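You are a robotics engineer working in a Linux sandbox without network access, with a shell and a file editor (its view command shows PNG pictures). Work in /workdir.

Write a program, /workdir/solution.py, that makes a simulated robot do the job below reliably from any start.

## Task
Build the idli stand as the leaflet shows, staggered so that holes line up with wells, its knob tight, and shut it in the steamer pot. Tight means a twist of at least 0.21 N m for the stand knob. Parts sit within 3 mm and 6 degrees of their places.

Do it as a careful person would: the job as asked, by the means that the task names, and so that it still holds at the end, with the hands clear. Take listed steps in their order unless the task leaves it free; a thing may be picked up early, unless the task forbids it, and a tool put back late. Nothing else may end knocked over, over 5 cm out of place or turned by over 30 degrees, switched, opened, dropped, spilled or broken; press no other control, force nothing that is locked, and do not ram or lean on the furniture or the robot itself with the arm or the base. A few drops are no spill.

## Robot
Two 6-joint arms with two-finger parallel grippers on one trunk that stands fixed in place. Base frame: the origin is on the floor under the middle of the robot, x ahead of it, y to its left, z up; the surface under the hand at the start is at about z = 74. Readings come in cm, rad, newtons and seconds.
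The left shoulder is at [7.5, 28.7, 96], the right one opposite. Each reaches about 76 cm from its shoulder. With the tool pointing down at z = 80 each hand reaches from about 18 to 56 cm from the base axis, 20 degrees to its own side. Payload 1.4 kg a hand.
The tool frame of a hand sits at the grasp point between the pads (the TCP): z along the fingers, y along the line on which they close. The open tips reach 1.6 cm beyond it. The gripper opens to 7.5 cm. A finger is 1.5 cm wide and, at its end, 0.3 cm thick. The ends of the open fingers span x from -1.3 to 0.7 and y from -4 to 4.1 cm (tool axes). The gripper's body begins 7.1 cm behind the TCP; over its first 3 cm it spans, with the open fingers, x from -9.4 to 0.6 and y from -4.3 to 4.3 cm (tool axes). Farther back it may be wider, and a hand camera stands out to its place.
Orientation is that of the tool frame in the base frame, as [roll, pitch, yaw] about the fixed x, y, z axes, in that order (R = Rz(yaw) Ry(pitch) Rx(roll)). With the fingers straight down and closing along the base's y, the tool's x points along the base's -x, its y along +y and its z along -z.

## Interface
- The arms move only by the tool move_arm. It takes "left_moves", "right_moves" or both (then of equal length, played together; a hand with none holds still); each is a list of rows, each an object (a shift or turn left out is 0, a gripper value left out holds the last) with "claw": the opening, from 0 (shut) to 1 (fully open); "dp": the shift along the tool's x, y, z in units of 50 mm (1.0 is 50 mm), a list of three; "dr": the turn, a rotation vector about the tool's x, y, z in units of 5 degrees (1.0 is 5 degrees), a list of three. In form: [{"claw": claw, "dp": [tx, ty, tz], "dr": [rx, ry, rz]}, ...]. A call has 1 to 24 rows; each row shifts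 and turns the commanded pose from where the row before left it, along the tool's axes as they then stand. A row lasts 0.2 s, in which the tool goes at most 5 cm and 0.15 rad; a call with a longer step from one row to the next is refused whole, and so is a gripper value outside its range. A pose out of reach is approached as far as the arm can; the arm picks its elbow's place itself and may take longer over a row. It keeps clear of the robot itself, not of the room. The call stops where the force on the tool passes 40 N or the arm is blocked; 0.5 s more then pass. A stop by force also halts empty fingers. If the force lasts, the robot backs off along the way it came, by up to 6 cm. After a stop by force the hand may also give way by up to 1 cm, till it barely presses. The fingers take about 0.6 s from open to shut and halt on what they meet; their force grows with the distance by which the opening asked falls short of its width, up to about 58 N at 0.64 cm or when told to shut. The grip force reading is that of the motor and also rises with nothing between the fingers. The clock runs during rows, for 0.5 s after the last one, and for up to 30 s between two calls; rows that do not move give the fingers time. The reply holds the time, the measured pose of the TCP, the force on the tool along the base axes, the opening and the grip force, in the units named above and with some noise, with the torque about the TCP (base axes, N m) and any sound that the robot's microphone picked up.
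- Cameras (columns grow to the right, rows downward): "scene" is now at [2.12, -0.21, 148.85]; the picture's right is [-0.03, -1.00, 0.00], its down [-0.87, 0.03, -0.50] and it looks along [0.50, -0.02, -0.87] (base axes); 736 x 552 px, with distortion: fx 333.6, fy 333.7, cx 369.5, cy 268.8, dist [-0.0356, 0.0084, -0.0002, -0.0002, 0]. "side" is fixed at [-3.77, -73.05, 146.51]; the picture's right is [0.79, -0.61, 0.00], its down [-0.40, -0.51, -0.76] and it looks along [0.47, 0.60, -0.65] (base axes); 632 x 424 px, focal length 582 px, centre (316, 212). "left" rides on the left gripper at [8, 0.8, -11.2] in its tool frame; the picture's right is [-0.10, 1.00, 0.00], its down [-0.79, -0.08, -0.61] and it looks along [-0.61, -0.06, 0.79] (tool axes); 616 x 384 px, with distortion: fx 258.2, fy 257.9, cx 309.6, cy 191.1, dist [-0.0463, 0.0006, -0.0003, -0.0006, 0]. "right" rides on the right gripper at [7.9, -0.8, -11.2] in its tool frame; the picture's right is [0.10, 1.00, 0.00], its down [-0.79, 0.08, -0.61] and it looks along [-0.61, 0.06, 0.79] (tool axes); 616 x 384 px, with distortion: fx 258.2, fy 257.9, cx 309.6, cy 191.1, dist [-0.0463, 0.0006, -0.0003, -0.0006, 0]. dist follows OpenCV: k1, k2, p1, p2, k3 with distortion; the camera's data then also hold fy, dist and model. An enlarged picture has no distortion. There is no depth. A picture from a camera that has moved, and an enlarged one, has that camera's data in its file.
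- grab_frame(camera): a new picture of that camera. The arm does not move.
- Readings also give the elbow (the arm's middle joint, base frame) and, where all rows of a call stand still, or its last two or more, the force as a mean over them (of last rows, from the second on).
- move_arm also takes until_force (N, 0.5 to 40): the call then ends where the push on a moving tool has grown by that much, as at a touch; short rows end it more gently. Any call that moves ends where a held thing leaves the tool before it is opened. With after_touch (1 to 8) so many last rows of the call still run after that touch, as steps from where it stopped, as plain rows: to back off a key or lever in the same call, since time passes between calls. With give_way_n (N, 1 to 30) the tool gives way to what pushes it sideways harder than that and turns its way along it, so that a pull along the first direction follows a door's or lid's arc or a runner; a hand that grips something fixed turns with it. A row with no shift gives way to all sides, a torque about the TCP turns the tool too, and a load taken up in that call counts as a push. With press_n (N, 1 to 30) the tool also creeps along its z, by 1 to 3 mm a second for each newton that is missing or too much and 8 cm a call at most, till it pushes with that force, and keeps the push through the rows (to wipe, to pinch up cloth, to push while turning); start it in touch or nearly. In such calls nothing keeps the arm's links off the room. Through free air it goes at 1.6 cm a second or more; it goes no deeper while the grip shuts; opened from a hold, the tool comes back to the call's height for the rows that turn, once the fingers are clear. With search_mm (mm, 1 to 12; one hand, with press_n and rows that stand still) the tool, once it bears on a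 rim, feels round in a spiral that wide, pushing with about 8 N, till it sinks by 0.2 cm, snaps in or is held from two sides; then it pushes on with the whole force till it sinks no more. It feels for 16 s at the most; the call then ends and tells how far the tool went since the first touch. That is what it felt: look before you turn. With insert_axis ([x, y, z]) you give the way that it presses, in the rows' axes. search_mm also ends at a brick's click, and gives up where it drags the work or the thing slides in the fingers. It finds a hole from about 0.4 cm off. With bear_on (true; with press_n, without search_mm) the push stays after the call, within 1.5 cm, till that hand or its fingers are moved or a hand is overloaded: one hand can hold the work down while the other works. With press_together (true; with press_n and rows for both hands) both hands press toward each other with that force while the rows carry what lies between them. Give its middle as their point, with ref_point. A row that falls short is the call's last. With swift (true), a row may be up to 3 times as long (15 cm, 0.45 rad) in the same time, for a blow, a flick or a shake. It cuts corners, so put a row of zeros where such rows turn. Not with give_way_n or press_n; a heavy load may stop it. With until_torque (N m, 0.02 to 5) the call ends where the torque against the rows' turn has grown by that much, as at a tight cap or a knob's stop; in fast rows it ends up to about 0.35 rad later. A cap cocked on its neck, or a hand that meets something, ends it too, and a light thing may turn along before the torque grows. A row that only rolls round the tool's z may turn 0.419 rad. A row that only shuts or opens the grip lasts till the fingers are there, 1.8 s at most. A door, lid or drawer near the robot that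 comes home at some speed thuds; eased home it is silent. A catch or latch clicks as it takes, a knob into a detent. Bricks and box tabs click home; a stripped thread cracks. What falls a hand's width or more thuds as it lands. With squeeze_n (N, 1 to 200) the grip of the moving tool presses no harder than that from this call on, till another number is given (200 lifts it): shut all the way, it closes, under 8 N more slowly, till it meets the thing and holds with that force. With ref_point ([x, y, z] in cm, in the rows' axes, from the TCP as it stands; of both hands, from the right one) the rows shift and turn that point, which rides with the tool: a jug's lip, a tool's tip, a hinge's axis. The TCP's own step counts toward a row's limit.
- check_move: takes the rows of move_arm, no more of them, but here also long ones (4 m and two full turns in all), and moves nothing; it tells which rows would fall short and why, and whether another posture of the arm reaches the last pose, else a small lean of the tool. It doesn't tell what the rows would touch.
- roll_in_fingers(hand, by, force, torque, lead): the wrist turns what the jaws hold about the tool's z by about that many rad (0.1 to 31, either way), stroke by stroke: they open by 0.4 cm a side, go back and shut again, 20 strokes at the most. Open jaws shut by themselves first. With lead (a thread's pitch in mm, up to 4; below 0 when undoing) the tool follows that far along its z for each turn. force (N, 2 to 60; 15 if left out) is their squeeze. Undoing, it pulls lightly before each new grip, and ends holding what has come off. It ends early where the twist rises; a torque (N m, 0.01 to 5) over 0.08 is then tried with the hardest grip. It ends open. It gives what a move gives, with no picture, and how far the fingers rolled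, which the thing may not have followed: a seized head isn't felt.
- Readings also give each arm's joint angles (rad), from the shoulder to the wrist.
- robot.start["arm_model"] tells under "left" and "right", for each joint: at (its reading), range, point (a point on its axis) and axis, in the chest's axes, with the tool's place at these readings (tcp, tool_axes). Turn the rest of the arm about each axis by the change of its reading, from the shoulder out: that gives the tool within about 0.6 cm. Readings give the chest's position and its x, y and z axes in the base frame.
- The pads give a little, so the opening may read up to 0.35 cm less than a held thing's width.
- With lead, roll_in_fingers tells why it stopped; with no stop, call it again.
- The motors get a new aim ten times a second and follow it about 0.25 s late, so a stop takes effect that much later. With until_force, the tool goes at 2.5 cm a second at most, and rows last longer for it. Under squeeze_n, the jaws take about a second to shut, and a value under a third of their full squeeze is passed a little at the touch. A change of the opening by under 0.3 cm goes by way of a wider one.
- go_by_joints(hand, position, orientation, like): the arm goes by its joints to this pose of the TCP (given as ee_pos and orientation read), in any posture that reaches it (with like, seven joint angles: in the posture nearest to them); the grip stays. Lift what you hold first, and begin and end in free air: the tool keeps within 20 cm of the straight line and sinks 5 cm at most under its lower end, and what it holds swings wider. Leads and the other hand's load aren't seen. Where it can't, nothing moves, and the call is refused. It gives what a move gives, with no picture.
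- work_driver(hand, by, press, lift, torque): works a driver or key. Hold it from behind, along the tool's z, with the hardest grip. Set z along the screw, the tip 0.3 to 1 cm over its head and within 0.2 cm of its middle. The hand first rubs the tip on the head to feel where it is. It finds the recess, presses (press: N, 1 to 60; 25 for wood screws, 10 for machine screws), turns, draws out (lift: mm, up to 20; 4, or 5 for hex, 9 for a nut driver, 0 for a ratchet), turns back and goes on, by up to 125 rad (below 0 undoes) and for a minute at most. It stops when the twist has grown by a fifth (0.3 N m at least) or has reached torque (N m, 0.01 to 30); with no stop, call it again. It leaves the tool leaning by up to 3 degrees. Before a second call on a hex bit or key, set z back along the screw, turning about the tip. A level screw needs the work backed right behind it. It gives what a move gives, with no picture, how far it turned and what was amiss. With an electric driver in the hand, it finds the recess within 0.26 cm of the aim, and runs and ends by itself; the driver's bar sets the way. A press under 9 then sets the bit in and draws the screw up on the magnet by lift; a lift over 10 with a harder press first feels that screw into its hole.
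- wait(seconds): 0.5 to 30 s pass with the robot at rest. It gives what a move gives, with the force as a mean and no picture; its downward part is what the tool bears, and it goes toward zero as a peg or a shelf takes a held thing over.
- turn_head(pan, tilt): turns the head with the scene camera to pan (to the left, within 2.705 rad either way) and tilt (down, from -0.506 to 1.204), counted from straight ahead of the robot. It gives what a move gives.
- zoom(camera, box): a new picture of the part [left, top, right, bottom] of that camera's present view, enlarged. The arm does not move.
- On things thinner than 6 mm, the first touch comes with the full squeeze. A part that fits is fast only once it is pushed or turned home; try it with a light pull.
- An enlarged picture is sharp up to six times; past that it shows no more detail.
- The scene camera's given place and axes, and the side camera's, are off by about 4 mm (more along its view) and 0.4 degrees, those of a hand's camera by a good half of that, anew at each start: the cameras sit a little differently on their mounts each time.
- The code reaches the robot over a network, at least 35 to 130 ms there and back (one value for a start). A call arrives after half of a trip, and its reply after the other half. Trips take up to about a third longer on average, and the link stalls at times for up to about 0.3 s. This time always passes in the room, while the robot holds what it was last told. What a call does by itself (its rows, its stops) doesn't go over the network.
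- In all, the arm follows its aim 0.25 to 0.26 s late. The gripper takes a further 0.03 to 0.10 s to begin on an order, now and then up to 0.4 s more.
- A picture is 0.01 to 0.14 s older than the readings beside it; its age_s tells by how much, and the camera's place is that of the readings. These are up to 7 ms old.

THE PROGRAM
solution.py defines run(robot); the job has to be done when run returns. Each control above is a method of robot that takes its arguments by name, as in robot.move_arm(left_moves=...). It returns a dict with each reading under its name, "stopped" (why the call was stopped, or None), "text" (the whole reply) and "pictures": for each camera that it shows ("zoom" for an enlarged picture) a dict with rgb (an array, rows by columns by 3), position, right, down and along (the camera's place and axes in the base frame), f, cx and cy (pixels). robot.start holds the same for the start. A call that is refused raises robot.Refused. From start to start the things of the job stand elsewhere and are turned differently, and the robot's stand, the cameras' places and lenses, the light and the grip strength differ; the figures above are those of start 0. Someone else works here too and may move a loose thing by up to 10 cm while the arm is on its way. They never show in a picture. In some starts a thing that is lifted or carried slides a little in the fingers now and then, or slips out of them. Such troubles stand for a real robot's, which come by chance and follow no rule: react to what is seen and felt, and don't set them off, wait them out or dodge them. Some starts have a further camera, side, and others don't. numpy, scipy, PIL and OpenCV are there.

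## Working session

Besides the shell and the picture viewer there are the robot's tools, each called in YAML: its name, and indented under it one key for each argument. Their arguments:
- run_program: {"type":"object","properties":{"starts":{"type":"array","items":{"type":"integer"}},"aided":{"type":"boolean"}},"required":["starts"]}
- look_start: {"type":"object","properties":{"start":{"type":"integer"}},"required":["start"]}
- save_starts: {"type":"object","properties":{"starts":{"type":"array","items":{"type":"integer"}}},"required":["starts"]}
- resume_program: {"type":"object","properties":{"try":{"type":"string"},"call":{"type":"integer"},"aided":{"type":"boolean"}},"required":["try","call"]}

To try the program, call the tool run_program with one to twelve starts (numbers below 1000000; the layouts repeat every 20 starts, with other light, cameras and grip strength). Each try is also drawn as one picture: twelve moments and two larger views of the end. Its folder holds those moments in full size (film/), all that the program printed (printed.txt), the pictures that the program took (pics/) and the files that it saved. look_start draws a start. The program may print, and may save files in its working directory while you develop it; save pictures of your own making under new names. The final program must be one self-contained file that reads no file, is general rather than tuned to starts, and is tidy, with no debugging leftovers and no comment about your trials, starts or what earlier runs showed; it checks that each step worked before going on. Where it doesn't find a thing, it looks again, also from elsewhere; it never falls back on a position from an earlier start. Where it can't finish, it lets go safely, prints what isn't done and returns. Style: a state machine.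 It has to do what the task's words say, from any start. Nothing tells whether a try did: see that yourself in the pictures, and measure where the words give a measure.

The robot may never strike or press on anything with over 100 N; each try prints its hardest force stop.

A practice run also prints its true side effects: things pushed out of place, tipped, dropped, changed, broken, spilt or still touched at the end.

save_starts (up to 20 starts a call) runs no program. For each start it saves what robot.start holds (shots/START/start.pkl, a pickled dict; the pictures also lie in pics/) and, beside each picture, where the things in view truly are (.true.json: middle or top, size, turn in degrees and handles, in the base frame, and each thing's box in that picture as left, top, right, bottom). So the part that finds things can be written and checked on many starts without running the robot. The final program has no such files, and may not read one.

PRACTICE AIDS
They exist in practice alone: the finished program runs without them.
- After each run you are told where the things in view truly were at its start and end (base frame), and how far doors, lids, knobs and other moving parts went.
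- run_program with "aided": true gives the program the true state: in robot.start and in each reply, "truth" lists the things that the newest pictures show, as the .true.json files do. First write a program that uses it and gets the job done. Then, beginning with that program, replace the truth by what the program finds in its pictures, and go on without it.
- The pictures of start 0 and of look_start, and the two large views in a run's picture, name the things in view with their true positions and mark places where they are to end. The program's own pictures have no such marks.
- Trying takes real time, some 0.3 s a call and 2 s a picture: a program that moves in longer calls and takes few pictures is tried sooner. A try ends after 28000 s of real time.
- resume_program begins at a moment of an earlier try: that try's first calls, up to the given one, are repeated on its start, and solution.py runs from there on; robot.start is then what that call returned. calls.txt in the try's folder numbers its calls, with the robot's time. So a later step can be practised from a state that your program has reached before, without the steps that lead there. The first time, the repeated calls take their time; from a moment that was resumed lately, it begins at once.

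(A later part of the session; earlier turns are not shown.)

```bash
cd /workdir && sed -n 274,360p src/g_job.py
```

```text
        return None

    def pick(self):
        thing, arm, grasp, path = self.plan
        kind = thing.kind
        self.picks += 1
        arm.trim = np.zeros(6)
        arm.follow(path, kind.opening)
        arm.settle(0.3, 1)
        seen = self.sight(arm, thing)
        grasp = grasp.shifted(seen.apply(kind.grip * UP) - thing.pose.apply(kind.grip * UP))
        arm.way_out = grasp.p[2] + HOVER + kind.radius * np.sin(seen.lean)
        if thing is self.scene.top_plate:
            arm.way_out = max(arm.way_out, self.scene.stand.p[2] + ROD_TOP + 2)
        arm.sink(grasp, (1.0, 0), seen.R[:, 2])
        arm.settle(0.15, 2)
        self.close_on(arm, kind, kind.squeeze)
        arm.load, self.taken = Thing(kind, arm.pose.inverse() @ seen), Thing(kind, seen)
        arm.bear(kind.weight + (kind is STAND) * self.scene.tiers * PLATE.weight)
        self.lid_moved |= kind is LID
        uncovers = kind is LID and (self.scene.covered or self.delivery == self.set_aside)
        return self.look if uncovers else self.delivery

    def sight(self, arm, thing):
        """Where a hand's camera sees a thing that should be close before it."""
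        kind = thing.kind
        view = arm.look(thing.pose.apply(kind.grip * UP), 9 if kind is PLATE else 3.3)
        sigma = deviations(0.5, 0.3, 0.01, 0.1) if kind is PLATE else deviations(0.3, 0.2, 0.002, 0.1)
        doubt = np.sin(thing.pose.lean) * deviations(1, 1, 0.1)
        pose, share = kind.handle.fit(view, thing.pose, sigma + doubt, 1.2 + doubt[0])
        if share < 0.4:
            raise Trouble(f"the {kind.name} is not where it was")
        return Pose(pose.p, thing.pose.R) if kind is LYING_SPACER else pose  # the fingers will turn that one

    def close_on(self, arm, kind, squeeze):
        arm.grip(0, squeeze_n=squeeze)
        if not max(kind.width - 0.5, 0.15) < arm.opening < kind.width + 0.2:
            raise Trouble(f"the fingers have not closed on the {kind.name}")

    @property
    def carrier(self):
        return next((arm for arm in self.arms if arm.load), None)

    # Getting about.

    def withdraw(self, arm):
        """Lifts the hand clear, and its load out of the pot; an empty one leans as much more as its reach needs."""
        rise, pot = (arm.way_out or 0.0) - arm.goal.p[2], self.scene and self.scene.pot
        if arm.load and pot and flat(arm.load_pose.p - pot.p) < POT.radius:
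            rise = max(rise, pot.p[2] + POT_RIM + 2 - arm.load_pose.apply(arm.load.kind.hull)[:, 2].min())
        if rise > 0.2:
            raised = arm.goal.shifted(rise * UP)
            ends = (raised @ Pose(np.zeros(3), rot_y(-lean * DEG)) for lean in (0, 8, 16, 24))
            arm.slide(next((end for end in ends if arm.load or arm.margin(end) > 0.08), raised), 6 if arm.load else 12)
            if not arm.load and arm.lag[2] > 1.8:
                raise Trouble(f"something hangs on the {arm.side} hand")
        arm.way_out = None

    def haul(self, arm, load, taken, start, end):
        """A way for an arm with a load, which is no longer where it was taken, or None."""
        gone = [thing for thing in self.scene.things if thing.kind is not POT and flat(thing.p - taken.p) < 1]
        return self.scene.room(gone).route(arm, start, end, hand_balls(load.kind.width),
                                           load.pose.apply(load.kind.hull), 13)

    def route(self, arm, end, opening):
        if arm.load:
            return self.haul(arm, arm.load, self.taken, arm.goal, end)
        room = self.scene.room() if self.scene else Room([], 75.0)
        return room.route(arm, arm.goal, end, hand_balls(opening or arm.opening))

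    def travel(self, arm, *ends, opening=None):
        """Goes to the first of some poses to which there is a way."""
        self.withdraw(arm)
        path = next(filter(None, (self.route(arm, end, opening) for end in ends if arm.margin(end) > 0.05)), None)
        if not path:
            raise Trouble(f"there is no way for the {arm.side} arm")
        arm.trim = np.zeros(6)
        arm.follow(path, opening)

    def park(self, arm):
        """Takes an arm out of the head's view; a load stays upright and over the table."""
        if arm.parked:
            return
        side = np.sign(arm.base[1])
        if arm.load:
            tilt = stance(arm, arm.goal)[4]
            height = max(97, TABLE + 12 - (arm.load.pose.apply(arm.load.kind.hull) @ arm.goal.R[2]).min())
```

```bash
cd /workdir && cat src/e_plan.py
```

```text
# ---------------------------------------------------------------- planning

PLATFORM_FRONT, PLATFORM_TOP = 16.5, 90.0
TILTS = np.array([-14, -4, 6, 16, 25, 33, 40, 47, 55, 63, 71]) * DEG
HEAVY_TILTS = np.array([6, 16, 25, 33, 40, 46, 49, 52, 53.5, 55, 58]) * DEG
LYING_TILTS = np.array([-32, -24, -14, 6, 20, 33, 40, 47]) * DEG
SWINGS = np.arange(-120, 121, 15) * DEG
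HOVER = 3.0


def hand_balls(opening):
    """The hand as balls (x, y, z, radius) in the frame of the fingers' tip."""
    balls = []
    for depth in (0.2, 1.0, 2.0, 3.3, 5.0, 6.8, 8.7):
        radius = 0.15 + 0.11 * depth
        for x in np.linspace(-radius, radius - 1.0 - depth, 2 + int(depth / 2)):
            balls += [(x, side * (opening / 2 + radius), -depth, radius) for side in (-1, 1)]
    balls += [(x, y, -10.2, 1.7) for x in (-1.4, -3.8, -6.2, -8.6) for y in (-2.9, 0, 2.9)]
    balls += [(x, 0, -13.6, 1.3) for x in (-0.5, 1.5, 3.5, 5.5)]
    return np.array(balls + [(7.9, 0, -13.6, 2.2), (-5.1, 0, -14.5, 3.6), (-5.1, 0, -18.2, 4.5)])


def arm_balls(arm, pose, balls):
    """Middles and radii of the balls of a hand at a pose, with those of its wrist and forearm."""
    _, elbow, pitch, _, _ = arm_frames(arm.base + arm.error[6:9], arm_joints(arm.base, pose @ Pose(-TIP)))
    middles = np.vstack([pose.apply(balls[:, :3]), np.linspace(pitch.p, elbow.p, 5)[:3]])
    return middles, np.r_[balls[:, 3], 5.5, 4.5, 4.5]


def share_in_sight(arm, pose, balls, marks, eye):
    """What share of some points an eye sees past the arm at a pose."""
    middles, radii = arm_balls(arm, pose, balls)
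    rays = (eye - marks) / np.linalg.norm(eye - marks, axis=1, keepdims=True)
    misses = np.linalg.norm(np.cross(middles - marks[:, None], rays[:, None]), axis=2)
    return (misses > radii).all(1).mean()


def grasp_pose(point, azimuth, tilt):
    """The tip's pose that brings the pads round an upright axis, reaching down to a point on it."""
    back = 0.55 * (np.cos(tilt) - np.sin(tilt))
    return Pose(point - back * heading(azimuth) + max(-np.sin(tilt) - 0.1, 0) * UP, hand_axes(azimuth, tilt))


def rod_room(tilt):
    """How far an upright rod may stand up between the fingers before it meets the gripper's body."""
    return 7.8 / max(np.cos(tilt), 0.3) - 0.5


def stance(arm, pose):
    """A pose as reach, bearing and height from the arm's base, swing against that bearing and tilt."""
    offset = pose.p - arm.base
    azimuth = bearing(pose.R[:, 1]) - np.pi / 2
    return np.array([flat(offset), bearing(offset), pose.p[2], wrap(azimuth - bearing(offset)),
                     np.arctan2(pose.R[:, 2] @ heading(azimuth), -pose.R[2, 2])])


def pose_at(arm, reach, direction, height, swing, tilt):
    return Pose(np.r_[(arm.base + reach * heading(direction))[:2], height], hand_axes(direction + swing, tilt))


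class Room:
    """What stands in the way: upright cylinders (x, y, radius, top) and, behind them, a leaning wall."""

    def __init__(self, things, back):
        shoulders = [(6, y, 8.0, 101) for y in (-30, 30)]
        self.cylinders = np.array([part for thing in things for part in thing.cylinders()] + shoulders, float)
        self.back = back

    def gap(self, points, radii=0.0):
        """The least distance from the balls to anything."""
        out = flat(points[:, None, :2] - self.cylinders[:, :2]) - self.cylinders[:, 2]
        over = points[:, None, 2] - self.cylinders[:, 3]
        platform = np.column_stack([points[:, 0] - PLATFORM_FRONT, points[:, 2] - PLATFORM_TOP])
        out, over = np.c_[out, platform[:, 0]], np.c_[over, platform[:, 1]]
        gaps = np.where((out > 0) & (over > 0), np.hypot(out, over), np.maximum(out, over)).min(1)
        wall = self.back + 0.3 * (points[:, 2] - TABLE) - points[:, 0]
        return (np.minimum(gaps, wall) - radii).min()

    def hides(self, point, eye):
        """Whether something broad stands between a point and an eye."""
        sight = np.linspace(point, point + (eye - point) * min(20 / (eye[2] - point[2]), 1), 50)[:, None]
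        broad = self.cylinders[self.cylinders[:, 2] > 1.2]
        return ((flat(sight[..., :2] - broad[:, :2]) < broad[:, 2]) & (sight[..., 2] < broad[:, 3])).any()

    def clearance(self, arm, pose, balls, load=None):
        """The least gap of the arm at a pose and of its load, points in the tip's frame."""
        points, radii = arm_balls(arm, pose, balls)
        bulky = radii > 1.2
        floor = (points[bulky, 2] - radii[bulky]).min() - TABLE - 1.0
        gap = min(floor, self.gap(points, radii))
        return gap if load is None else min(gap, self.gap(pose.apply(load)))

    def cost(self, arm, poses, balls):
        """How awkward the worst of the poses is; infinite where one can't be taken."""
        margin = min(arm.margin(pose) for pose in poses)
        if margin < 0.06:
            return np.inf
        gap = min(self.clearance(arm, pose, balls) for pose in poses)
        if gap < 0.15:
            return np.inf
        reach, _, _, swing, _ = stance(arm, poses[0])
        return (6 * max(0.35 - margin, 0) + 1.5 * max(1.6 - gap, 0) ** 2 + 0.25 * swing ** 2
                + 0.1 * max(reach - 54, 0))

    def route(self, arm, start, end, balls, load=None, speed=20.0):
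        """Poses, one to a row, that lead clear of everything from one pose to another, or None."""
        first, last = stance(arm, start), stance(arm, end)
        needed = [min(self.clearance(arm, pose, balls, load) - 0.1, 2.0) for pose in (start, end)]
        usual = max(first[2], last[2], 93)
        heights = [usual] + sorted((94, 98, 103, 108, 112), key=lambda z: abs(z - usual - 2))
        level = load is not None and np.ptp(load, axis=0).max() > 4
        for easing, height in sorted(itertools.product((0, 1, 2, 4, 6), heights),
                                     key=lambda pair: (pair[0] > 2, heights.index(pair[1]))):
            corners = [first, first.copy(), last.copy(), last]
            for corner in corners[1:3]:
                corner[2] = height
                if not level:
                    corner[4] += np.clip(40 * DEG - corner[4], -12 * DEG * easing, 12 * DEG * easing)
                corner[0] += np.clip(32 + 14 * corner[4] - corner[0], -4 * min(easing, 2), 4 * min(easing, 2))
            path = []
            for a, b in zip(corners, corners[1:]):
                count = int(np.ceil(np.linalg.norm((b - a) * [1, 40, 1, 15, 25]) / 1.5))
                path += [pose_at(arm, *(a + (b - a) * (k + 1) / count)) for k in range(count)]
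            if all(arm.margin(pose) > 0.02 and self.clearance(arm, pose, balls, load) > min(
                    2.0, *(gap + 0.15 * flat(pose.p - tip.p) for gap, tip in zip(needed, (start, end))))
                   for pose in path[:-1]):
                return paced(path[:-1] + [end], start, speed)
        return None


def paced(path, start, speed):
    """Thins a path of small steps out to rows, starting and ending gently."""
    path = [start] + path
    steps = np.array([b.twist_from(a) for a, b in zip(path, path[1:])])
    lengths = np.maximum(np.linalg.norm(steps[:, :3], axis=1), 25 * np.linalg.norm(steps[:, 3:], axis=1))
    marks = np.r_[0, np.cumsum(lengths + 1e-6)]
    rows, done = [], 0.0
    while done < marks[-1]:
        done = min(done + min(0.2 * speed, 0.8 + 0.7 * done, 0.8 + 0.4 * (marks[-1] - done)), marks[-1])
        k = min(np.searchsorted(marks, done) - 1, len(steps) - 1)
        rows.append(path[k].nudged(steps[k] * (done - marks[k]) / (marks[k + 1] - marks[k])))
    return rows


class Goal:
    """Where a carried thing may end: at the first of the points that the arm can serve.

    It comes straight down by rise, turned to one of the yaws. On a rod it is let go where the rod
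    nears the gripper's body; then it may have to be given a twist. The head should see the marks.
    """

    def __init__(self, room, points, rise, yaws=None, rod_top=0.0, twist=0.0, marks=None, eye=None):
        self.room, self.points, self.rise, self.rod_top, self.twist = room, points, rise, rod_top, twist
        self.yaws, self.marks, self.eye = yaws, marks, eye

    @staticmethod
    def postures(kind):
        """How a thing may be put down, each with its awkwardness; a lying spacer is stood on an end if it can be."""
        yield 20.0 * (kind is LYING_SPACER), Pose(np.zeros(3))
        for lean in np.array([5, 12, 20]) * DEG if kind is LYING_SPACER else []:
            for way in (-1, 1):
                yield 3 * lean, Pose((np.cos(lean) + 0.8 * np.sin(lean) - 0.76) * UP, rot_y(way * (np.pi / 2 - lean)))

    def best(self, arm, load):
        """How awkward the best way is, and the poses in which the thing comes over its place and is let go."""
        tip, balls = load.pose.inverse(), hand_balls(load.kind.opening)
        for point in self.points:
            drop = max(self.rod_top - rod_room(np.arccos(-tip.R[2, 2])) - point[2] - tip.p[2], 0)
            radial = bearing(point - arm.base) + np.pi / 2 - bearing(tip.R[:, 1])
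            ways = []
            for yaw, (cost, posture) in itertools.product(radial + SWINGS if self.yaws is None else self.yaws,
                                                          self.postures(load.kind)):
                over, end = (Pose(point + height * UP, rot_z(yaw)) @ posture for height in (self.rise, drop))
                poses = [end, over] + [Pose(point, rot_z(yaw + self.twist))] * bool(self.twist)
                cost += self.room.cost(arm, [pose @ tip for pose in poses], balls)
                if cost < np.inf and self.marks is not None:
                    cost += 8 * (1 - share_in_sight(arm, over @ tip, balls, self.marks, self.eye)) ** 2
                ways.append((cost + 0.4 * drop + 2 * max(drop - 3, 0), over, end))
            way = min(ways, key=lambda way: way[0])
            if way[0] < np.inf:
                return way
        return np.inf, None, None


def hovering(thing, grasp):
    """The pose from which the fingers come down on a thing."""
    return grasp.shifted(HOVER * thing.pose.R[:, 2])


def grasps(thing, arms, room, rod_top=0.0):
    """All ways to take a thing, as awkwardness, arm and pose; a rod through it may stand up to a height."""
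    kind, balls = thing.kind, hand_balls(thing.kind.opening)
    upright = thing.pose @ Pose(np.zeros(3), rot_z(-thing.pose.yaw))
    for arm, tilt in itertools.product(arms, {BUILT_STAND: HEAVY_TILTS, LYING_SPACER: LYING_TILTS}.get(kind, TILTS)):
        if flat(thing.p - arm.base) > 75 or thing.p[2] + kind.grip + rod_room(tilt) < rod_top:
            continue
        strain = 15 * max(kind.weight * np.sin(tilt) - 4.8, 0)  # more bends the wrist as far as if it were blocked
        lengthwise = thing.pose.yaw + np.array([0, np.pi])
        for azimuth in lengthwise if kind is LYING_SPACER else bearing(thing.p - arm.base) + SWINGS:
            grasp = upright @ grasp_pose(kind.grip * UP, azimuth, tilt)
            cost = room.cost(arm, [grasp, hovering(thing, grasp)], balls)
            if cost < np.inf:
                yield cost + strain, arm, grasp


class Stroke:
    """A clockwise turn of the knob: the hand grips at the azimuth first and swings by angle.

    The stand creeps as its knob is turned: plate is where it began and axis where it was last seen.
    """

    OPENING = KNOB.width + 2.2

    def __init__(self, arm, plate, tilt, first, angle):
        self.arm, self.plate, self.tilt, self.first, self.angle = arm, plate, tilt, first, angle
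        self.axis = plate.p

    def grasp(self, share=0.0):
        """The tip's pose when a share of the stroke is done."""
        point = self.axis + (HUB_HEIGHT + THREAD_LENGTH / 2 + KNOB.grip) * UP
        return grasp_pose(point, self.first - share * self.angle, self.tilt)

    @classmethod
    def best(cls, arms, scene):
        """The longest stroke that shows in the plate's wells when the stand turns along, or None."""
        plate, room, balls = scene.top_plate, scene.room(scene.stack), hand_balls(cls.OPENING)
        for angle, tilt, arm in itertools.product(np.array([180, 160, 150, 90, 75, 60, 45]) * DEG, TILTS[2:7],
                                                  sorted(arms, key=lambda arm: flat(plate.p - arm.base))):
            stroke = cls(arm, plate, tilt, bearing(plate.p - arm.base) + angle / 2, angle)
            poses = [stroke.grasp(share) for share in np.linspace(0, 1, 13)] + [stroke.grasp(0.5).shifted(HOVER * UP)]
            if all(arm.margin(pose) > 0.14 and room.clearance(arm, pose, balls) > 1 for pose in poses):
                return stroke
        return None


def calibration_views(arm, scene):
    """Seven postures, as unlike as can be, from which a hand's camera sees the plates; with the point to look at."""
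    middles, room, balls = np.array([plate.p for plate in scene.plates]), scene.room(), hand_balls(FULL_OPENING)
    views, postures = [], []
    for x, y, swing, tilt in itertools.product(range(24, 57, 8), range(-12, 45, 8), (-30, 0, 30), (0, 20, 40)):
        point = np.array([x, y, 95.0])
        pose = Pose(point, hand_axes(bearing(middles.mean(0) - point) + swing * DEG, tilt * DEG))
        local = (pose @ arm.eye).local(middles)
        across, down = local[:, :2].T / np.maximum(local[:, 2], 0.1)
        in_view = (np.abs(across) < 1) & (down > -0.65) & (down < -0.2)
        if (in_view.sum() >= 2 and flat(point - arm.base) > 26 and abs(stance(arm, pose)[3]) < 1.6
                and arm.margin(pose) > 0.3 and room.clearance(arm, pose, balls) > 4):
            views.append((pose, middles[in_view].mean(0)))
            postures.append(arm.joints_for(pose) * [2, 2, 1, 1, 2, 1])
    if len(views) < 7:
        raise Trouble(f"the {arm.side} hand's camera can't be brought to see the plates")
    postures = np.array(postures)
    chosen = [np.argmin(np.linalg.norm(postures - postures.mean(0), axis=1))]
    while len(chosen) < 7:
        chosen.append(np.argmax(np.linalg.norm(postures[:, None] - postures[chosen], axis=2).min(1)))
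    return [views[k] for k in sorted(chosen, key=lambda k: postures[k, 5])]


def lookouts(arm, room):
    """Poses from which a hand's camera looks down on its half of the table, as steeply as the arm can."""
    inward, balls = -np.sign(arm.base[1]), hand_balls(FULL_OPENING)
    for reach, direction in [(50, 45), (48, 20), (46, -25), (30, -20), (30, 10), (34, 45)]:
        poses = (pose_at(arm, reach, inward * direction * DEG, 98, 0, tilt) for tilt in TILTS)
        yield from itertools.islice((pose for pose in poses if room.cost(arm, [pose], balls) < 1), 1)
```

```bash
cd /workdir && cat src/f_scene.py
```

```text
# ---------------------------------------------------------------- the scene

def spacer_at(view, guess, sigma):
    """A spacer near a guess, known by a ring that is brighter than its bore and than the ground, or None."""
    pose, share = SPACER.outline.fit(view, guess, sigma, 0.5)
    contrast = sum(view.darkness(pose.p + 1.97 * UP, radius, 0.58) for radius in (0.2, 1.1))
    return Thing(SPACER, pose) if share > 0.48 and share + contrast > 1.12 else None


def lying_spacer_at(view, guess, sigma):
    """A spacer on its side near a guess, known by its outline and the bright stripe along it, or None.

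    The outline may catch on the shadow, so the stripe tells where its axis lies.
    """
    pose, share = LYING_SPACER.outline.fit(view, guess, sigma, 1.6)
    eye = pose.local(view.pose.p)
    slant, offsets = np.arctan2(eye[1], eye[2]), np.linspace(-1.1, 1.1, 23)

    def across(places):
        return np.mean([view.grey(pose.apply([x, 0, 0] + np.outer(offsets, rot_x(-slant)[:, 1]))) for x in places], 0)

    greys, beyond = across(np.linspace(-0.7, 0.7, 7)), across([-1.4, 1.4])
    peak = 4 + np.argmax(greys[4:-4])
    ground = max(greys[max(peak - 7, 0):peak].min(), greys[peak:peak + 8].min(), beyond[peak])
    shift = offsets[peak] + 0.78 * np.sin(slant / 2)
    found = share > 0.38 and greys[peak] > max(160, 1.45 * ground)
    return Thing(LYING_SPACER, pose.shifted(shift * pose.R[:, 1])) if found else None


def knob_likeness(view, guess, sigma):
    """How much a thing near a guess has the knob's outline, dark rim and colourless gloss; and its pose."""
    pose, share = KNOB.outline.fit(view, guess, sigma, 0.5)
    _, pixels, normals = KNOB.outline.in_picture(view, pose)
    outward = normals * np.sign(((pixels - pixels.mean(0)) * normals).sum(1))[:, None] * view.scale(pose.p)
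    rim, ground = (view.sample((pixels + step * outward)[None])[0].mean(1) + 1 for step in (-0.25, 0.3))
    top = view.sample(view.project(np.vstack([pose.p + ring(r, 3.1) for r in (0.3, 0.6, 0.9)]))[None])[0] + 1
    rim, gloss = np.median(rim), np.percentile(top.mean(1), 90)
    dark, glossy = 1 - rim / max(gloss, np.percentile(ground, 80)), 1 - rim / gloss
    return share + dark + glossy / 2 - np.ptp(top.mean(0)) / top.mean() - max(rim - 75, 0) / 100, pose


class Scene:
    """What the head's camera finds on the table while the arms are out of its way.

    Before the camera has been levelled, heights are left loose.
    """

    def __init__(self, head, back=None):
        self.back, self.eye = back or 75.0, head.lens.pose.p
        self.sigma = deviations(0.4, 0.015, 0.002) if back else deviations(1.0, 1.0, 0.02)
        self.pot = self.lid = self.stand = self.top_plate = self.top_knob = self.knob = None
        self.plates, self.spacers, self.handles = [], [], []
        self.tiers, self.top_spacer = 0, False
        self.gather(head, [(np.array([41, y, TABLE + 1]), radius)
                           for y, radius in [(0, 100), (-38, 25), (-4, 25), (30, 25)]])
        self.overviews = self.chart.views[:1]

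    def gather(self, camera, balls):
        """Adds what is still missing from a camera's pictures of some balls, each a middle and a radius."""
        self.camera, self.views = camera, []
        self.chart = Chart([camera.look(*ball) for ball in balls])
        if not self.pot:
            self.find_pot()
        self.find_plates()
        if not self.stand:
            self.find_stand()
        if not self.lid:
            self.find_lid()
        self.find_spacers(spacer_at, self.small_leads([0.77, 0.39], 1.9, 0, 0.5, 8))
        if not (self.knob or self.top_knob):
            self.find_knob()
        self.find_spacers(lying_spacer_at, self.small_leads([0.8, 0.95, 1.1], 0.9, 0.76, 0.28, 16))

    def close(self, point, radius):
        """An enlarged picture of a ball about a point; one that is at hand will do."""
        for view in self.views:
            if view.border(view.project(point)) > radius * view.scale(point):
                return view
        self.views.append(self.camera.look(point, radius))
        return self.views[-1]

    def candidates(self, radii, heights, least, most):
        """The middles of level rings that show at any of the heights, the clearest first.

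        Those that are hidden by a thing that has been found, or stand where it does, are passed
        over; only a plate may be in the pot.
        """
        shrink, apart = (1, 2) if min(radii) < 1 else (2, 2 + max(radii) / 3)
        peaks = [(score, foot + height * UP) for height in heights
                 for score, foot in self.chart.peaks(self.chart.rings(radii, height, shrink), height, least, apart)
                 if PLATFORM_FRONT < foot[0] < self.back and abs(foot[1]) < 70]

        def in_the_open(middle):
            others = [thing for thing in self.things if middle[2] < TABLE + 12 or thing.kind not in (POT, POT_HANDLE)]
            return not Room(others, self.back).hides(middle + 0.1 * UP, self.chart.eye) and all(
                flat(middle - thing.p) > (1.8 if thing.kind is STAND else max(thing.kind.radius - 2, 1.5))
                for thing in others)

        middles = [middle for _, middle in sorted(peaks, key=lambda peak: -peak[0])[:80]]
        return itertools.islice(filter(in_the_open, middles), most)

    def find_pot(self):
        for middle in self.candidates([8.72, 9.07], [15.44], 0.3, 3):
            view = self.close(middle, 12.5)
            pose, share = POT.outline.fit(view, Pose(middle - 15.44 * UP), self.sigma, 0.6)
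            cover = self.lid_at(Pose(middle + (LID_SEAT - 15.44) * UP))
            if cover or share > 0.45:
                self.pot, self.lid = Thing(POT, pose), cover or self.lid
                self.find_handles()
                return

    def find_handles(self):
        """Looks for the dark bar of the nearer handle; where none shows, one is assumed all round."""
        view = self.close(self.pot.p + POT_RIM * UP, 11.5)
        angles = bearing(view.pose.p - self.pot.p) + np.arange(-90, 90, 3) * DEG
        bar = np.array([[0, y, 0] for y in np.linspace(-1.5, 1.5, 7)])

        def contrast(angle):
            on, inside, outside = (view.grey(Pose(self.pot.p + 12.9 * UP, rot_z(angle)).apply(bar + [radius, 0, 0]))
                                   for radius in (11.5, 10.3, 12.7))
            return np.mean(1 - (on + 5) / (np.minimum(inside, outside) + 5))

        best = max(angles, key=contrast)
        turns = [0, np.pi] if contrast(best) > 0.25 else np.arange(12) * np.pi / 6
        self.handles = [Thing(POT_HANDLE, Pose(self.pot.p + 9.8 * heading(best + turn + side)))
                        for turn in turns for side in (-0.2, 0.2)]

    def lid_at(self, guess, sigma=deviations(0.4, 0.3, 0.04)):
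        """The lid near a guess, or None. Its rim is like the pot's, so its dark knob has to show as well."""
        view = self.close(guess.apply(3 * UP), 11)
        pose, share = LID.outline.fit(view, guess, np.maximum(self.sigma, sigma), 0.8)
        found = (share > 0.5 and view.darkness(pose.apply(7.0 * UP), 1.0, 3.0) > 0.33
                 and LID.handle.fit(view, pose, deviations(0.2, 0.1, 0.002), 0.4)[1] > 0.45)
        return Thing(LID, pose) if found else None

    def find_lid(self):
        for middle in self.candidates([9.05], [0.9], 0.35, 4):
            self.lid = self.lid_at(Pose(middle - 0.9 * UP))
            if self.lid:
                return

    def plate_at(self, guess):
        pose, share = PLATE.outline.fit(self.close(guess.p, 8.5), guess, deviations(1, 1, 0.03, 0.1), 0.6)
        return Thing(PLATE, pose) if share > 0.55 else None

    def find_plates(self):
        heights = np.r_[TRAY_FLOOR + WELL_DEPTH, plate_height(np.arange(TIERS) + 1)] + 0.1
        for middle in self.candidates([7.55], heights, 0.5, 8):
            self.plates += filter(None, [self.plate_at(Pose(middle - 0.1 * UP))])

    def leaning_rims(self, rim, places, most):
        """The likeliest poses of an arc that leans, by an angle at most, on something near any of the places."""
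        leads, known = [], [thing.p for thing in self.plates + self.stack]
        for place in places:
            view = max(self.chart.views[1:], key=lambda view: view.border(view.project(place)))
            outline = Outline(0.25, [rim], turns=leaning(rim[0], most, self.eye - place))
            leads.append(outline.fit(view, Pose(place), deviations(5, 0.8, 0.15), 4.8))
        for pose, _ in sorted(leads, key=lambda lead: -lead[1])[:20]:
            sight = (pose.p - self.eye) / np.linalg.norm(pose.p - self.eye)
            if pose.lean < most and all(np.linalg.norm(np.cross(sight, pose.p - point)) > 1.0 for point in known):
                known.append(pose.p)
                yield pose

    def find_fallen(self):
        """Looks for the lid askew on the pot, and for a missing lid or plate that leans on something."""
        table = [np.array([x, y, TABLE]) for x in np.arange(23, self.back - 3, 8) for y in range(-60, 45, 8)]
        aloft = [place + (POT_RIM - 2.5) * UP for place in table if not self.pot or flat(place - self.pot.p) < 10]
        for places, most in ((aloft, 25 * DEG), (table, 70 * DEG)):
            if not self.lid:
                leads = self.leaning_rims((9.05, 0.8, 0, 0, 130), places, most)
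                self.lid = next(filter(None, (self.lid_at(lead, deviations(1, 1, 0.1)) for lead in leads)), None)
        if self.covered and not self.pot:
            self.pot = Thing(POT, Pose(np.r_[self.lid.p[:2], TABLE]))
            self.find_handles()
        if not self.covered and len(self.plates) + self.tiers < TIERS:
            leads = self.leaning_rims((7.6, 0.1, 0, 0, 180), table, 70 * DEG)
            self.plates += itertools.islice(filter(None, map(self.plate_at, leads)), 1)

    def find_stand(self):
        """Finds the stand by its foot or by its top plate, and what else is on its rod."""
        for middle in self.candidates([5.41], [0.33], 0.6, 2):
            pose, share = STAND.outline.fit(self.close(middle + 7 * UP, 10), Pose(middle - 0.33 * UP), self.sigma, 0.6)
            if share > 0.6:
                self.stand = Thing(STAND, pose)
                break
        level = [plate for plate in self.plates if plate.pose.lean < 12 * DEG]
        highest = max(level, key=lambda plate: plate.p[2], default=None)
        if not self.stand and highest and highest.p[2] > TABLE + plate_height(1) - 1:
            self.plates.remove(highest)
            floor = TABLE + POT_FLOOR * bool(self.pot and flat(highest.p - self.pot.p) < 3)
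            self.tiers = int(np.clip(round((highest.p[2] - floor - plate_height(0)) / TIER), 1, TIERS))
            sight = highest.p - self.chart.eye
            middle = highest.p + sight * (floor + plate_height(self.tiers) - highest.p[2]) / sight[2]
            self.top_plate, self.stand = highest, Thing(STAND, Pose([middle[0], middle[1], floor]))
        if not self.stand:
            return
        seat = self.stand.p + (COLLAR_TOP + self.tiers * TIER) * UP
        view = self.close(seat + 2 * UP, 4)
        if self.tiers < TIERS:
            sleeve, bare = (outline.fit(view, Pose(seat), deviations(0.05, 0.03, 0.002), 0.1)[1]
                            for outline in (THREADED_SPACER, BARE_SEAT))
            self.top_spacer = sleeve > bare
        else:
            likeness, pose = knob_likeness(view, Pose(seat + THREAD_LENGTH / 2 * UP), deviations(0.05, 0.4, 0.002))
            self.top_knob = Thing(KNOB, pose) if likeness > 1.15 else None

    def small_leads(self, radii, height, origin, least, most):
        """For each place where a small part may be, a close view, a guess of its pose and the guess's deviations."""
        for middle in self.candidates(radii, [height], least, most):
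            guess = Pose(np.r_[middle[:2], TABLE + TRAY_FLOOR / 2 + origin])
            yield self.close(middle, 3.5), guess, deviations(0.5, 0.02, 0.002, 0.1)

    def vacant(self, pose):
        return all(flat(pose.p - thing.p) > (2.4 if thing.kind is STAND else 1.3) for thing in self.things)

    def find_spacers(self, test, leads):
        found = (spacer for spacer in itertools.starmap(test, leads) if spacer and self.vacant(spacer.pose))
        for spacer in itertools.islice(found, max(TIERS - self.tiers - self.top_spacer - len(self.spacers), 0)):
            self.spacers.append(spacer)

    def find_knob(self):
        best = 1.38
        for likeness, pose in itertools.starmap(knob_likeness, self.small_leads([1.45], 2.9, 0, 0.33, 10)):
            if likeness > best and self.vacant(pose):
                best, self.knob = likeness, Thing(KNOB, pose)
            if best > 1.65:
                return

    @property
    def things(self):
        single = [self.pot, self.lid, self.stand, self.top_plate, self.top_knob, self.knob]
        return [thing for thing in single if thing] + self.plates + self.spacers + self.handles

    @property
    def covered(self):
        return bool(self.lid and self.lid.p[2] > TABLE + POT_RIM - 3.5)

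    @property
    def potted(self):
        return bool(self.stand and self.pot and flat(self.stand.p - self.pot.p) < 3)

    @property
    def small_parts(self):
        return self.spacers + ([self.knob] if self.knob else [])

    @property
    def lacks_small_parts(self):
        return len(self.spacers) + self.tiers + self.top_spacer < TIERS or not (self.knob or self.top_knob)

    @property
    def free_plates(self):
        """The loose plates that lie under no other."""
        def under(plate, other):
            between = (plate.p + other.p) / 2
            return flat(plate.p - other.p) < 2 * PLATE_RADIUS and other.pose.local(between)[2] < plate.pose.local(between)[2]

        others = [thing for thing in self.things if thing.kind is PLATE]
        return [plate for plate in self.plates if not any(under(plate, other) for other in others)]

    @property
    def stack(self):
        """The stand and what is on it."""
        return [thing for thing in (self.stand, self.top_plate, self.top_knob) if thing]

    @property
    def built_stand(self):
        return Thing(BUILT_STAND, Pose(self.stand.p + KNOB_SEAT * UP, rot_z(self.top_plate.pose.yaw)))

    def room(self, without=(), added=()):
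        return Room([thing for thing in self.things if thing not in without] + list(added), self.back)

    def levelling(self):
        """The correction of the head's pose that lays the plates, the stand and the pot level at their heights."""
        marks = [(plate, TABLE + TRAY_FLOOR + WELL_DEPTH, 0.06, 0.3 * DEG) for plate in self.plates]
        marks += [(self.stand, TABLE, 0.12, 1.0), (self.pot, TABLE, 0.08, 1.0)]

        def correction(x):
            return Pose(self.eye + x[2] * UP, from_rotvec([x[0], x[1], 0])) @ Pose(-self.eye)

        def misfit(x):
            poses = [correction(x) @ thing.pose for thing, _, _, _ in marks]
            return np.concatenate([x[:2] / (0.5 * DEG)] + [
                np.r_[(pose.p[2] - height) / noise, pose.R[:2, 2] / wobble]
                for pose, (_, height, noise, wobble) in zip(poses, marks)])

        return correction(least_squares(misfit, np.zeros(3), loss="soft_l1").x)

    def handy_spots(self, thing, others, arms, sliding=False):
        """Where on the bare table a thing would be out of the way, in sight and in reach, the best first.

        For sliding, the straight way there has to be bare as well.
        """
        kind, small = thing.kind, thing.kind.small
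        footprint = kind.hull[kind.hull[:, 2].argmin()]
        seeds = [one.p + ring(one.kind.radius + 2.5, 0, 36) for one in (self.stand, self.lid, thing) if one]
        bare = np.any([Chart([view]).bare_table(seeds) for view in self.overviews], axis=0)
        places = Chart.CORNER + (2 * np.moveaxis(np.indices(bare.shape), 0, -1) + 0.5) * Chart.CELL
        if not small:
            bare |= flat(places - thing.p[:2]) < kind.radius + 2
        _, flaws, stats, _ = cv2.connectedComponentsWithStats((~bare).astype(np.uint8))
        bare |= stats[flaws, cv2.CC_STAT_AREA] * (2 * Chart.CELL) ** 2 < (2 if small else 10)
        bare &= (places[..., 0] < self.back) & (places[..., 0] > PLATFORM_FRONT)
        space = cv2.distanceTransform(bare.astype(np.uint8), cv2.DIST_L2, 5)[::5, ::5] * 2 * Chart.CELL
        roomy = space > flat(footprint) + (1.5 if small else 0.2)
        spots, space = np.c_[places[::5, ::5][roomy], np.full(roomy.sum(), TABLE - footprint[2])], space[roomy]

        def spread(kind):
            return PLATE_RADIUS if kind is STAND else kind.radius

        moved = flat(spots - thing.p)
        reaches = np.array([flat(spots - arm.base) for arm in arms])
        beyond = (reaches.max(0) if kind is STAND else reaches.min(0)) - (43 if kind is BUILT_STAND else 52)
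        cost = (0.1 * moved + np.maximum(28 - spots[:, 0], 0) + 0.5 * np.maximum(beyond, 0)
                + np.maximum(flat(footprint) + 2.5 - space, 0))
        for other in others:
            gap = flat(spots - other.p) - spread(kind) - spread(other.kind)
            wish = 5.0 if small or other.kind.small else 2.5
            cost += np.where(gap < 1.0, np.inf, 2 * np.maximum(wish - gap, 0))
        if small and self.stand:
            tower = Room([Thing(PLATE, Pose(self.stand.p + ROD_TOP * UP))], self.back)
            cost += [10 * tower.hides(spot, self.eye) for spot in spots]
        if sliding and np.isfinite(cost).any():
            free = cKDTree(spots[np.isfinite(cost)])
            for share in (0.25, 0.5, 0.75):
                cost[free.query(thing.p + share * (spots - thing.p))[0] > 0.9] = np.inf
        cost[moved < (10 if kind is LID and self.lacks_small_parts else 3)] = np.inf
        return [spots[k] for k in np.argsort(cost)[:30:4] if cost[k] < np.inf]
```

```bash
cd /workdir && cat src/d_arm.py src/c_things.py
```

```text
# ---------------------------------------------------------------- the arms

FULL_OPENING = 7.5
STIFFNESS = np.array([8000, 8000, 8000, 1000, 1000, 1000])  # N cm to the rad
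STICTION = np.array([2.5, 5.5, 3.5, 4.3, 3.8, 3.5]) / 1000  # how far friction keeps a joint behind its command
TIP = np.array([0.7, 0.0, 1.6])  # between the fingers' foremost corners, in the TCP's frame

# Joint offsets, base shift, camera shift, camera turn and the give of four joints under gravity.
ERROR_MEAN = np.r_[np.zeros(15), np.array([0.2, 0.3, 0.5, 0.1]) * DEG]
ERROR_SIGMA = np.r_[np.array([0.7, 1, 1, 4, 3, 4]) * DEG, 1.5, 1, 1, [0.3] * 3,
                    [0.3 * DEG] * 3, np.array([0.2, 0.5, 0.4, 0.3]) * DEG]


class Arm:
    """One arm with its gripper and camera. Poses given to it are those of the fingers' tip.

    load is the thing that it holds, with its pose in the tip's frame; way_out is the pose to which
    it has to withdraw before it may go anywhere else.
    """

    def __init__(self, robot, side):
        self.robot, self.side = robot, side
        start = robot.start
        axis = start["arm_model"][side]["point"][0]
        self.base = np.array([axis[0], axis[1], 0.0]) + start["chest position"]
        self.error = ERROR_MEAN.copy()
        self.take_readings(start)
        self.aim, self.goal = self.reading, self.pose
        self.trim = np.zeros(6)
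        self.weight = 0.0
        self.load = self.way_out = None
        self.parked = self.adrift = self.shaking = False
        self.mount = self.reading.inverse() @ picture_pose(start["pictures"][side])
        self.lens = View(start["pictures"][side], Pose(np.zeros(3)))

    def take_readings(self, reply):
        turn = Rotation.from_euler("xyz", reply[self.side + "_orientation"])
        self.reading = Pose(reply[self.side + "_ee_pos"], turn.as_matrix())
        self.opening = reply[self.side + "_gripper_width"]
        self.angles = list(reply[self.side + "_joint angles"])
        self.torque = np.array(reply[self.side + "_wrist_torque"])
        self.stopped = reply["stopped"] or ("out of reach" if "out of reach" in reply["text"] else None)

    # From the motors' readings to true poses and back.

    @staticmethod
    def joint_errors(q, error):
        fore = q[1] + q[2]
        hand = np.sin(fore + q[3]) * np.cos(q[4])
        elbow = 0.98 * np.sin(fore) - 0.24 * np.cos(fore) + 0.3 * hand
        loads = np.array([1.3 * np.sin(q[1]) + elbow, elbow, hand, np.sin(q[4])])
        return error[:6] + np.r_[0, loads * error[15:], 0]

    def true_tcp(self, reading, error):
        q = arm_joints(self.base, reading)
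        return arm_frames(self.base + error[6:9], q + self.joint_errors(q, error))[-1]

    def true_mount(self, error):
        return self.mount.nudged(error[9:15])

    def camera_pose(self, reading, error):
        return self.true_tcp(reading, error) @ self.true_mount(error)

    def joints_for(self, pose):
        """The motors' angles that bring the tip to a pose."""
        q = arm_joints(self.base + self.error[6:9], pose @ Pose(-TIP))
        return q - self.joint_errors(q - self.error[:6], self.error)

    def margin(self, pose):
        """How far the nearest joint stays from its end at a pose; below 0 out of reach."""
        q = self.joints_for(pose)
        return min((q - JOINT_LOW).min(), (JOINT_HIGH - q).min())

    @property
    def pose(self):
        return self.true_tcp(self.reading, self.error) @ Pose(TIP)

    @property
    def eye(self):
        """The camera's pose in the tip's frame."""
        return Pose(-TIP) @ self.true_mount(self.error)

    # Moving.

    def aim_for(self, pose, weight, ways=0.0):
        """The command for a pose, led by what the soft joints give to a weight and to friction.

        ways tells for each joint, from -1 to 1, which way it is turning.
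        """
        q = self.joints_for(pose.nudged(self.trim))
        shoulder, elbow, pitch, wrist, tcp = arm_frames(self.base, q)
        hinges = [(shoulder, 1), (elbow, 1), (pitch, 1), (pitch, 0), (wrist, 2)]
        lift = [np.cross(frame.R[:, axis], tcp.apply(TIP) - frame.p)[2] for frame, axis in hinges]
        return arm_frames(self.base, q + ways * STICTION + weight * np.r_[0, lift] / STIFFNESS)[-1]

    def rows_through(self, aims):
        steps = [last.inverse() @ aim for last, aim in zip([self.aim] + aims, aims)]
        return [{"dp": (step.p / 5).tolist(), "dr": (to_rotvec(step.R) / (5 * DEG)).tolist()} for step in steps]

    def allows(self, poses):
        """Asks the robot whether the arm can pass through the poses."""
        rows = self.rows_through([self.aim_for(pose, self.weight) for pose in poses[::-len(poses) // 20][::-1]])
        return "fall short" not in self.robot.check_move(**{self.side + "_moves": rows})["text"]

    def send(self, rows, **options):
        self.take_readings(self.robot.move_arm(**{self.side + "_moves": rows}, **options))
        self.parked, self.shaking = False, True
        lost = self.load if self.load and self.opening < max(self.load.kind.width - 0.9, 0.15) else None
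        if lost:
            self.load, self.weight = None, 0.0
        if self.stopped:
            self.goal, self.trim, self.weight, self.adrift = self.pose, np.zeros(6), max(self.weight, 0.0), True
            self.aim = self.aim_for(self.goal, self.weight)
        if lost:
            raise Trouble(f"the {lost.kind.name} has slipped out of the fingers")
        if self.stopped and "until_torque" not in options:
            raise Trouble(f"the {self.side} arm was stopped: {self.stopped}")

    def realign(self):
        """After a stop the robot's own aim is not known; in free air this sets it anew."""
        angles = Rotation.from_matrix(self.aim.R).as_euler("xyz")
        self.take_readings(self.robot.go_by_joints(hand=self.side, position=self.aim.p.tolist(),
                                                   orientation=angles.tolist(), like=self.angles))
        self.adrift = False

    def follow(self, poses, opening=None, stride=4.8, **options):
        """Passes through the poses, one to a row, or in more rows where the command's step exceeds the stride."""
        aims, angles, ways = [], arm_joints(self.base, self.reading), np.zeros(6)
        for pose in poses:
            before, angles = angles, self.joints_for(pose)
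            ways = np.clip(ways + (angles - before) / 0.002, -1, 1)
            last = aims[-1] if aims else self.aim
            twist = self.aim_for(pose, self.weight, ways).twist_from(last)
            count = int(max(np.linalg.norm(twist[:3]) / stride, np.linalg.norm(twist[3:]) / 0.145)) + 1
            aims += [last.nudged(twist * (k + 1) / count) for k in range(count)]
        self.goal = poses[-1]
        for first in range(0, len(aims), 24):
            rows = self.rows_through(aims[first:first + 24])
            self.aim = aims[first:first + 24][-1]
            if opening is not None:
                rows[0]["claw"] = opening / FULL_OPENING
            self.send(rows, **options)
            if self.stopped:
                return

    def slide(self, to, speed=8.0, **options):
        """Goes straight to a pose, at a speed in cm a second."""
        twist = to.twist_from(self.goal)
        length = max(np.linalg.norm(twist[:3]), 25 * np.linalg.norm(twist[3:]))
        count = int(length / (0.2 * speed)) + 1
        self.follow([self.goal.nudged(twist * (k + 1) / count) for k in range(count)], **options)

    @property
    def lag(self):
        """The twist from where the tip is to where it should be."""
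        return self.goal.twist_from(self.pose)

    def turn_about(self, point, angle, step=8 * DEG, **options):
        """Swings the hand about the upright through a point."""
        angles = np.linspace(0, angle, int(abs(angle) / step) + 2)[1:]
        self.follow([Pose(point, rot_z(a)) @ self.goal.shifted(-point) for a in angles], **options)

    def settle(self, within=0.07, tries=4):
        """In free air, leads the command by what the joints fall short, till the tip is at its goal."""
        for _ in range(tries):
            miss = np.linalg.norm(self.lag[:3] * [1, 1, 0.5])
            if miss < within:
                break
            if miss > 2.5:
                raise Trouble(f"something holds the {self.side} arm back")
            self.trim = self.trim + (0.5 if miss < 0.25 else 0.9) * self.lag
            self.follow([self.goal] * 2)

    def sink(self, pose, heights, axis=UP):
        """Comes down through some heights over a pose, in free air up to the last, learning from each step."""
        for height in heights:
            self.trim = self.trim + np.clip(0.4 * self.lag, -0.5, 0.5)
            self.slide(pose.shifted(height * axis), 5)

    def bear(self, weight):
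        """Takes up a weight in newtons where the hand is; below 0 it presses down."""
        for step in np.linspace(self.weight, weight, int(np.ceil(abs(weight - self.weight) / 7.5)) + 1)[1:]:
            slight, self.weight = abs(step - self.weight) < 0.5, step
            if not slight:
                self.follow([self.goal], stride=0.8)

    def most_press(self, pose):
        """The hardest push at a pose whose command lies near enough not to be taken for a blocked arm."""
        slack = self.aim_for(pose, 0.0).p - self.aim_for(pose, -20.0).p
        return 20.0 * 10.5 / np.linalg.norm(slack)

    def grip(self, opening, **options):
        self.send([{"claw": opening / FULL_OPENING}, {}], **options)

    def release(self, opening):
        """Opens the fingers, if need be again after a stop."""
        self.load, self.weight = None, 0.0
        for _ in range(3):
            with contextlib.suppress(Trouble):
                self.follow([self.goal] * 3, opening)
            if self.opening > opening - 0.5:
                return
        raise Trouble(f"the {self.side} fingers don't open")

    @property
    def load_pose(self):
        return self.pose @ self.load.pose

    def tip_for(self, pose):
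        """The tip's pose that brings the load to a pose."""
        return pose @ self.load.pose.inverse()

    # Looking.

    def look(self, point, radius):
        """An enlarged view of a ball about a point, taken once the hand has come to rest."""
        if self.shaking:
            time.sleep(0.3)
            self.shaking = False
        self.lens.pose = self.camera_pose(self.reading, self.error)
        picture = take_picture(self.robot, self.side, self.lens, point, radius)
        self.reading = picture_pose(picture) @ self.mount.inverse()
        return View(picture, self.camera_pose(self.reading, self.error))

    def calibrate(self, sightings):
        """Fits the arm's errors to pairs of a reading and the camera's true pose."""
        noise = np.r_[[0.1] * 3, [0.15 * DEG] * 3]

        def misfit(error):
            misses = [self.camera_pose(reading, error).twist_from(seen) / noise for reading, seen in sightings]
            return np.r_[np.concatenate(misses), (error - ERROR_MEAN) / ERROR_SIGMA]

        fit = least_squares(misfit, self.error, x_scale=ERROR_SIGMA, loss="soft_l1", f_scale=2.0)
        self.error = fit.x
        self.goal = self.true_tcp(self.aim, self.error) @ Pose(TIP)
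        return np.abs(fit.fun[:6 * len(sightings)]).reshape(-1, 6).max(1)


def take_picture(robot, camera, lens, point=None, radius=None):
    if point is None:
        return robot.grab_frame(camera=camera)["pictures"][camera]
    half = np.clip(radius * lens.scale(point), lens.size[1] / 12, lens.size[1] / 2) * lens.size / lens.size[1]
    middle = np.clip(lens.project(point), half, lens.size - half)
    box = np.r_[middle - half, middle + half]
    return robot.zoom(camera=camera, box=[int(round(v)) for v in box])["pictures"]["zoom"]


class Head:
    """The scene camera; level is the correction that its given pose needs."""

    def __init__(self, robot):
        self.robot = robot
        self.level = Pose(np.zeros(3))
        self.lens = View(robot.start["pictures"]["scene"], picture_pose(robot.start["pictures"]["scene"]))

    def look(self, point=None, radius=None):
        picture = take_picture(self.robot, "scene", self.lens, point, radius)
        view = View(picture, self.level @ picture_pose(picture))
        if point is None:
            self.lens = view
        return view

    def correct(self, by):
        self.level = by @ self.level
        self.lens.pose = by @ self.lens.pose


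# ---------------------------------------------------------------- the things

ROD_TOP = 16.3
COLLAR_TOP = 1.6
SPACER_HEIGHT = 2.0
HUB_HEIGHT = 1.3
TIER = SPACER_HEIGHT + HUB_HEIGHT
TIERS = 4
KNOB_SEAT = COLLAR_TOP + TIERS * TIER
THREAD_LENGTH = 0.6  # from where the knob rests on the thread to its seat
WELL_DEPTH = 1.0
PLATE_RADIUS = 7.65
POT_RIM = 15.5
POT_FLOOR = 0.4
LID_SEAT = 14.7
STAGGER, PLATE_PERIOD = 60 * DEG, 120 * DEG
WELLS = [4.35 * heading(angle * DEG) + 0.02 * UP for angle in (60, 180, 300)]
HOLES = np.array([radius * heading((angle + group) * DEG) + 0.1 * UP for group in (0, 120, 240)
                  for radius, angle in [(4.0, 0), (5.2, -8), (5.2, 8), (6.4, -14), (6.4, 0), (6.4, 14)]])


class Kind:
    """A round part; heights count from its foot, a plate's from the foot of its hub.

    body lists (radius, top) of upright cylinders that enclose it and hull (radius, height) of the
    rings that lead when it is carried. outline is what the head sees of it and handle what a hand's
    camera sees. The fingers' tips take it at the height grip, where it is width thick; they open
    wider by slack.
    """

    def __init__(self, name, body, hull=(), outline=None, handle=None, grip=0.0, width=0.0, squeeze=0.0, weight=0.0,
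                 slack=1.5):
        self.name, self.body, self.outline, self.handle = name, body, outline, handle or outline
        self.grip, self.width, self.squeeze, self.weight = grip, width, squeeze, weight
        self.hull = np.vstack([np.zeros((0, 3))] + [ring(r, z, 20 if r > 2 else 4) for r, z in hull])
        self.radius = max(radius for radius, _ in body)
        self.opening, self.small = width + slack, self.radius < 2


ROD_END = [(0.197, 16.3, 0, 0, 180), (0.197, 16.3, 0, 90, 180)]
ROD = Outline(0.025, ROD_END + [(0.287, 14.7, 0, 0, 70), (0.287, 14.7, 0, 5, 65)], [(0.29, 14.0, 16.1)])
ROD_IN_HUB = Outline(0.03, ROD_END + [(0.88, KNOB_SEAT, 0, 0, 150)], [(0.29, 15.0, 16.1), (0.9, 13.8, 14.7)])
ROD_TIP = Outline(0.025, ROD_END, [(0.283, 15.0, 16.1)] * 2)
THREADED_SPACER = Outline(0.04, [(0.765, 1.97, 0, 0, 150)], [(0.792, 0.3, 1.9)])
BARE_SEAT = Outline(0.04, [(0.377, 0, 0, 0, 100)], [(0.293, 0.2, 1.9)])
SPACER = Kind(
    "spacer", [(0.8, SPACER_HEIGHT)], [(0.8, 0)],
    Outline(0.06, [(0.762, 1.97, 0, 0, 180), (0.395, 1.97, 0, 0, 180)]),
    Outline(0.04, [(0.783, 1.97, 0, 0, 180), (0.377, 1.97, 0, 0, 180), (0.795, 0, 0, 0, 80)], [(0.792, 0.1, 1.9)]),
    grip=1.1, width=1.6, squeeze=30, weight=0.2)
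LYING_SPACER = Kind(  # its heights count from its middle
    "lying spacer", [(1.25, 0.8)], [(1.2, -0.76)],
    LyingOutline(0.06, 0.78, 1.98, yawed(range(-90, 90, 10))), LyingOutline(0.05, 0.78, 1.98, yawed([-8, 0, 8])),
    grip=-0.6, width=1.6, squeeze=30, weight=0.2, slack=2.2)
PLATE = Kind(
    "plate", [(PLATE_RADIUS, 0.3), (0.9, HUB_HEIGHT)], [(PLATE_RADIUS, -0.2), (6.0, -WELL_DEPTH)],
    Outline(0.08, discs=[(well, 2.635) for well in WELLS], turns=yawed(range(-60, 60, 3))),
    grip=0.4, width=1.8, squeeze=50, weight=1.3)
KNOB = Kind(
    "knob", [(1.5, 3.3)], [(1.0, 0)],
    Outline(0.1, [(1.315, 2.962, 0.16, 90, 180), (1.478, 1.874, 0, 0, 80)], [(1.51, 1.95, 2.85)]),
    Outline(0.06, [(1.315, 2.962, 0.16, 90, 180), (1.478, 1.874, 0, 0, 80), (0.874, 0, 0, 0, 80)],
            [(1.51, 1.95, 2.85), (0.851, 0.1, 1.0)]),
    grip=1.7, width=3.0, squeeze=40, weight=0.2)
LID = Kind(
    "lid", [(9.1, 1.6), (7.5, 3.2), (5.0, 4.7), (1.7, 8.0)], [(9.1, 0)],
    Outline(0.1, [(8.99, 0.885, 0.123, 0, 130), (8.99, 0.885, -0.123, 0, 110), (1.22, 7.22, 0.35, 80, 180)]),
    Outline(0.04, [(1.228, 7.185, 0.35, 90, 180), (1.354, 6.27, 0.2, 0, 90)], [(1.56, 6.5, 7.1)]),
    grip=6.0, width=3.2, squeeze=50, weight=2.2)
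POT = Kind(
    "pot", [(9.1, POT_RIM)], outline=Outline(0.1, [(8.895, 15.44, 0.174, 0, 180), (8.895, 15.44, -0.174, 0, 180)]))
POT_HANDLE = Kind("pot handle", [(2.4, 13.5)])
STAND = Kind(
    "stand", [(5.6, 0.6), (1.0, COLLAR_TOP), (0.8, ROD_TOP)], [(5.6, 0), (PLATE_RADIUS, 2.6)],
    Outline(0.08, [(5.41, 0.33, 0, 0, 180), (0.82, 1.66, 0, 0, 130)], [(0.29, 4, 16)]), ROD,
    grip=ROD_TOP - 1.2, width=0.6, squeeze=58, weight=1.0)
BUILT_STAND = Kind(  # its heights count from the foot of its knob
    "built stand", [(PLATE_RADIUS, -1.0), (1.5, 3.3)], [(5.6, -KNOB_SEAT), (PLATE_RADIUS, -12.0), (PLATE_RADIUS, -6.0)],
    KNOB.handle, grip=1.9, width=3.0, squeeze=58, weight=6.3)


class Thing:
    def __init__(self, kind, pose):
        self.kind, self.pose = kind, pose

    @property
    def p(self):
        return self.pose.p

    def cylinders(self):
        return [(*self.pose.apply(top * UP)[:2], radius, self.pose.apply(top * UP)[2] + radius * np.sin(self.pose.lean))
                for radius, top in self.kind.body]


def plate_height(tier):
    """Of a plate's hub over the stand's foot; the lowest plate is tier 1."""
    return COLLAR_TOP + tier * TIER - HUB_HEIGHT


def deviations(level, height, lean, yaw=1e-3):
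    return np.array([level, level, height, lean, lean, yaw])
```

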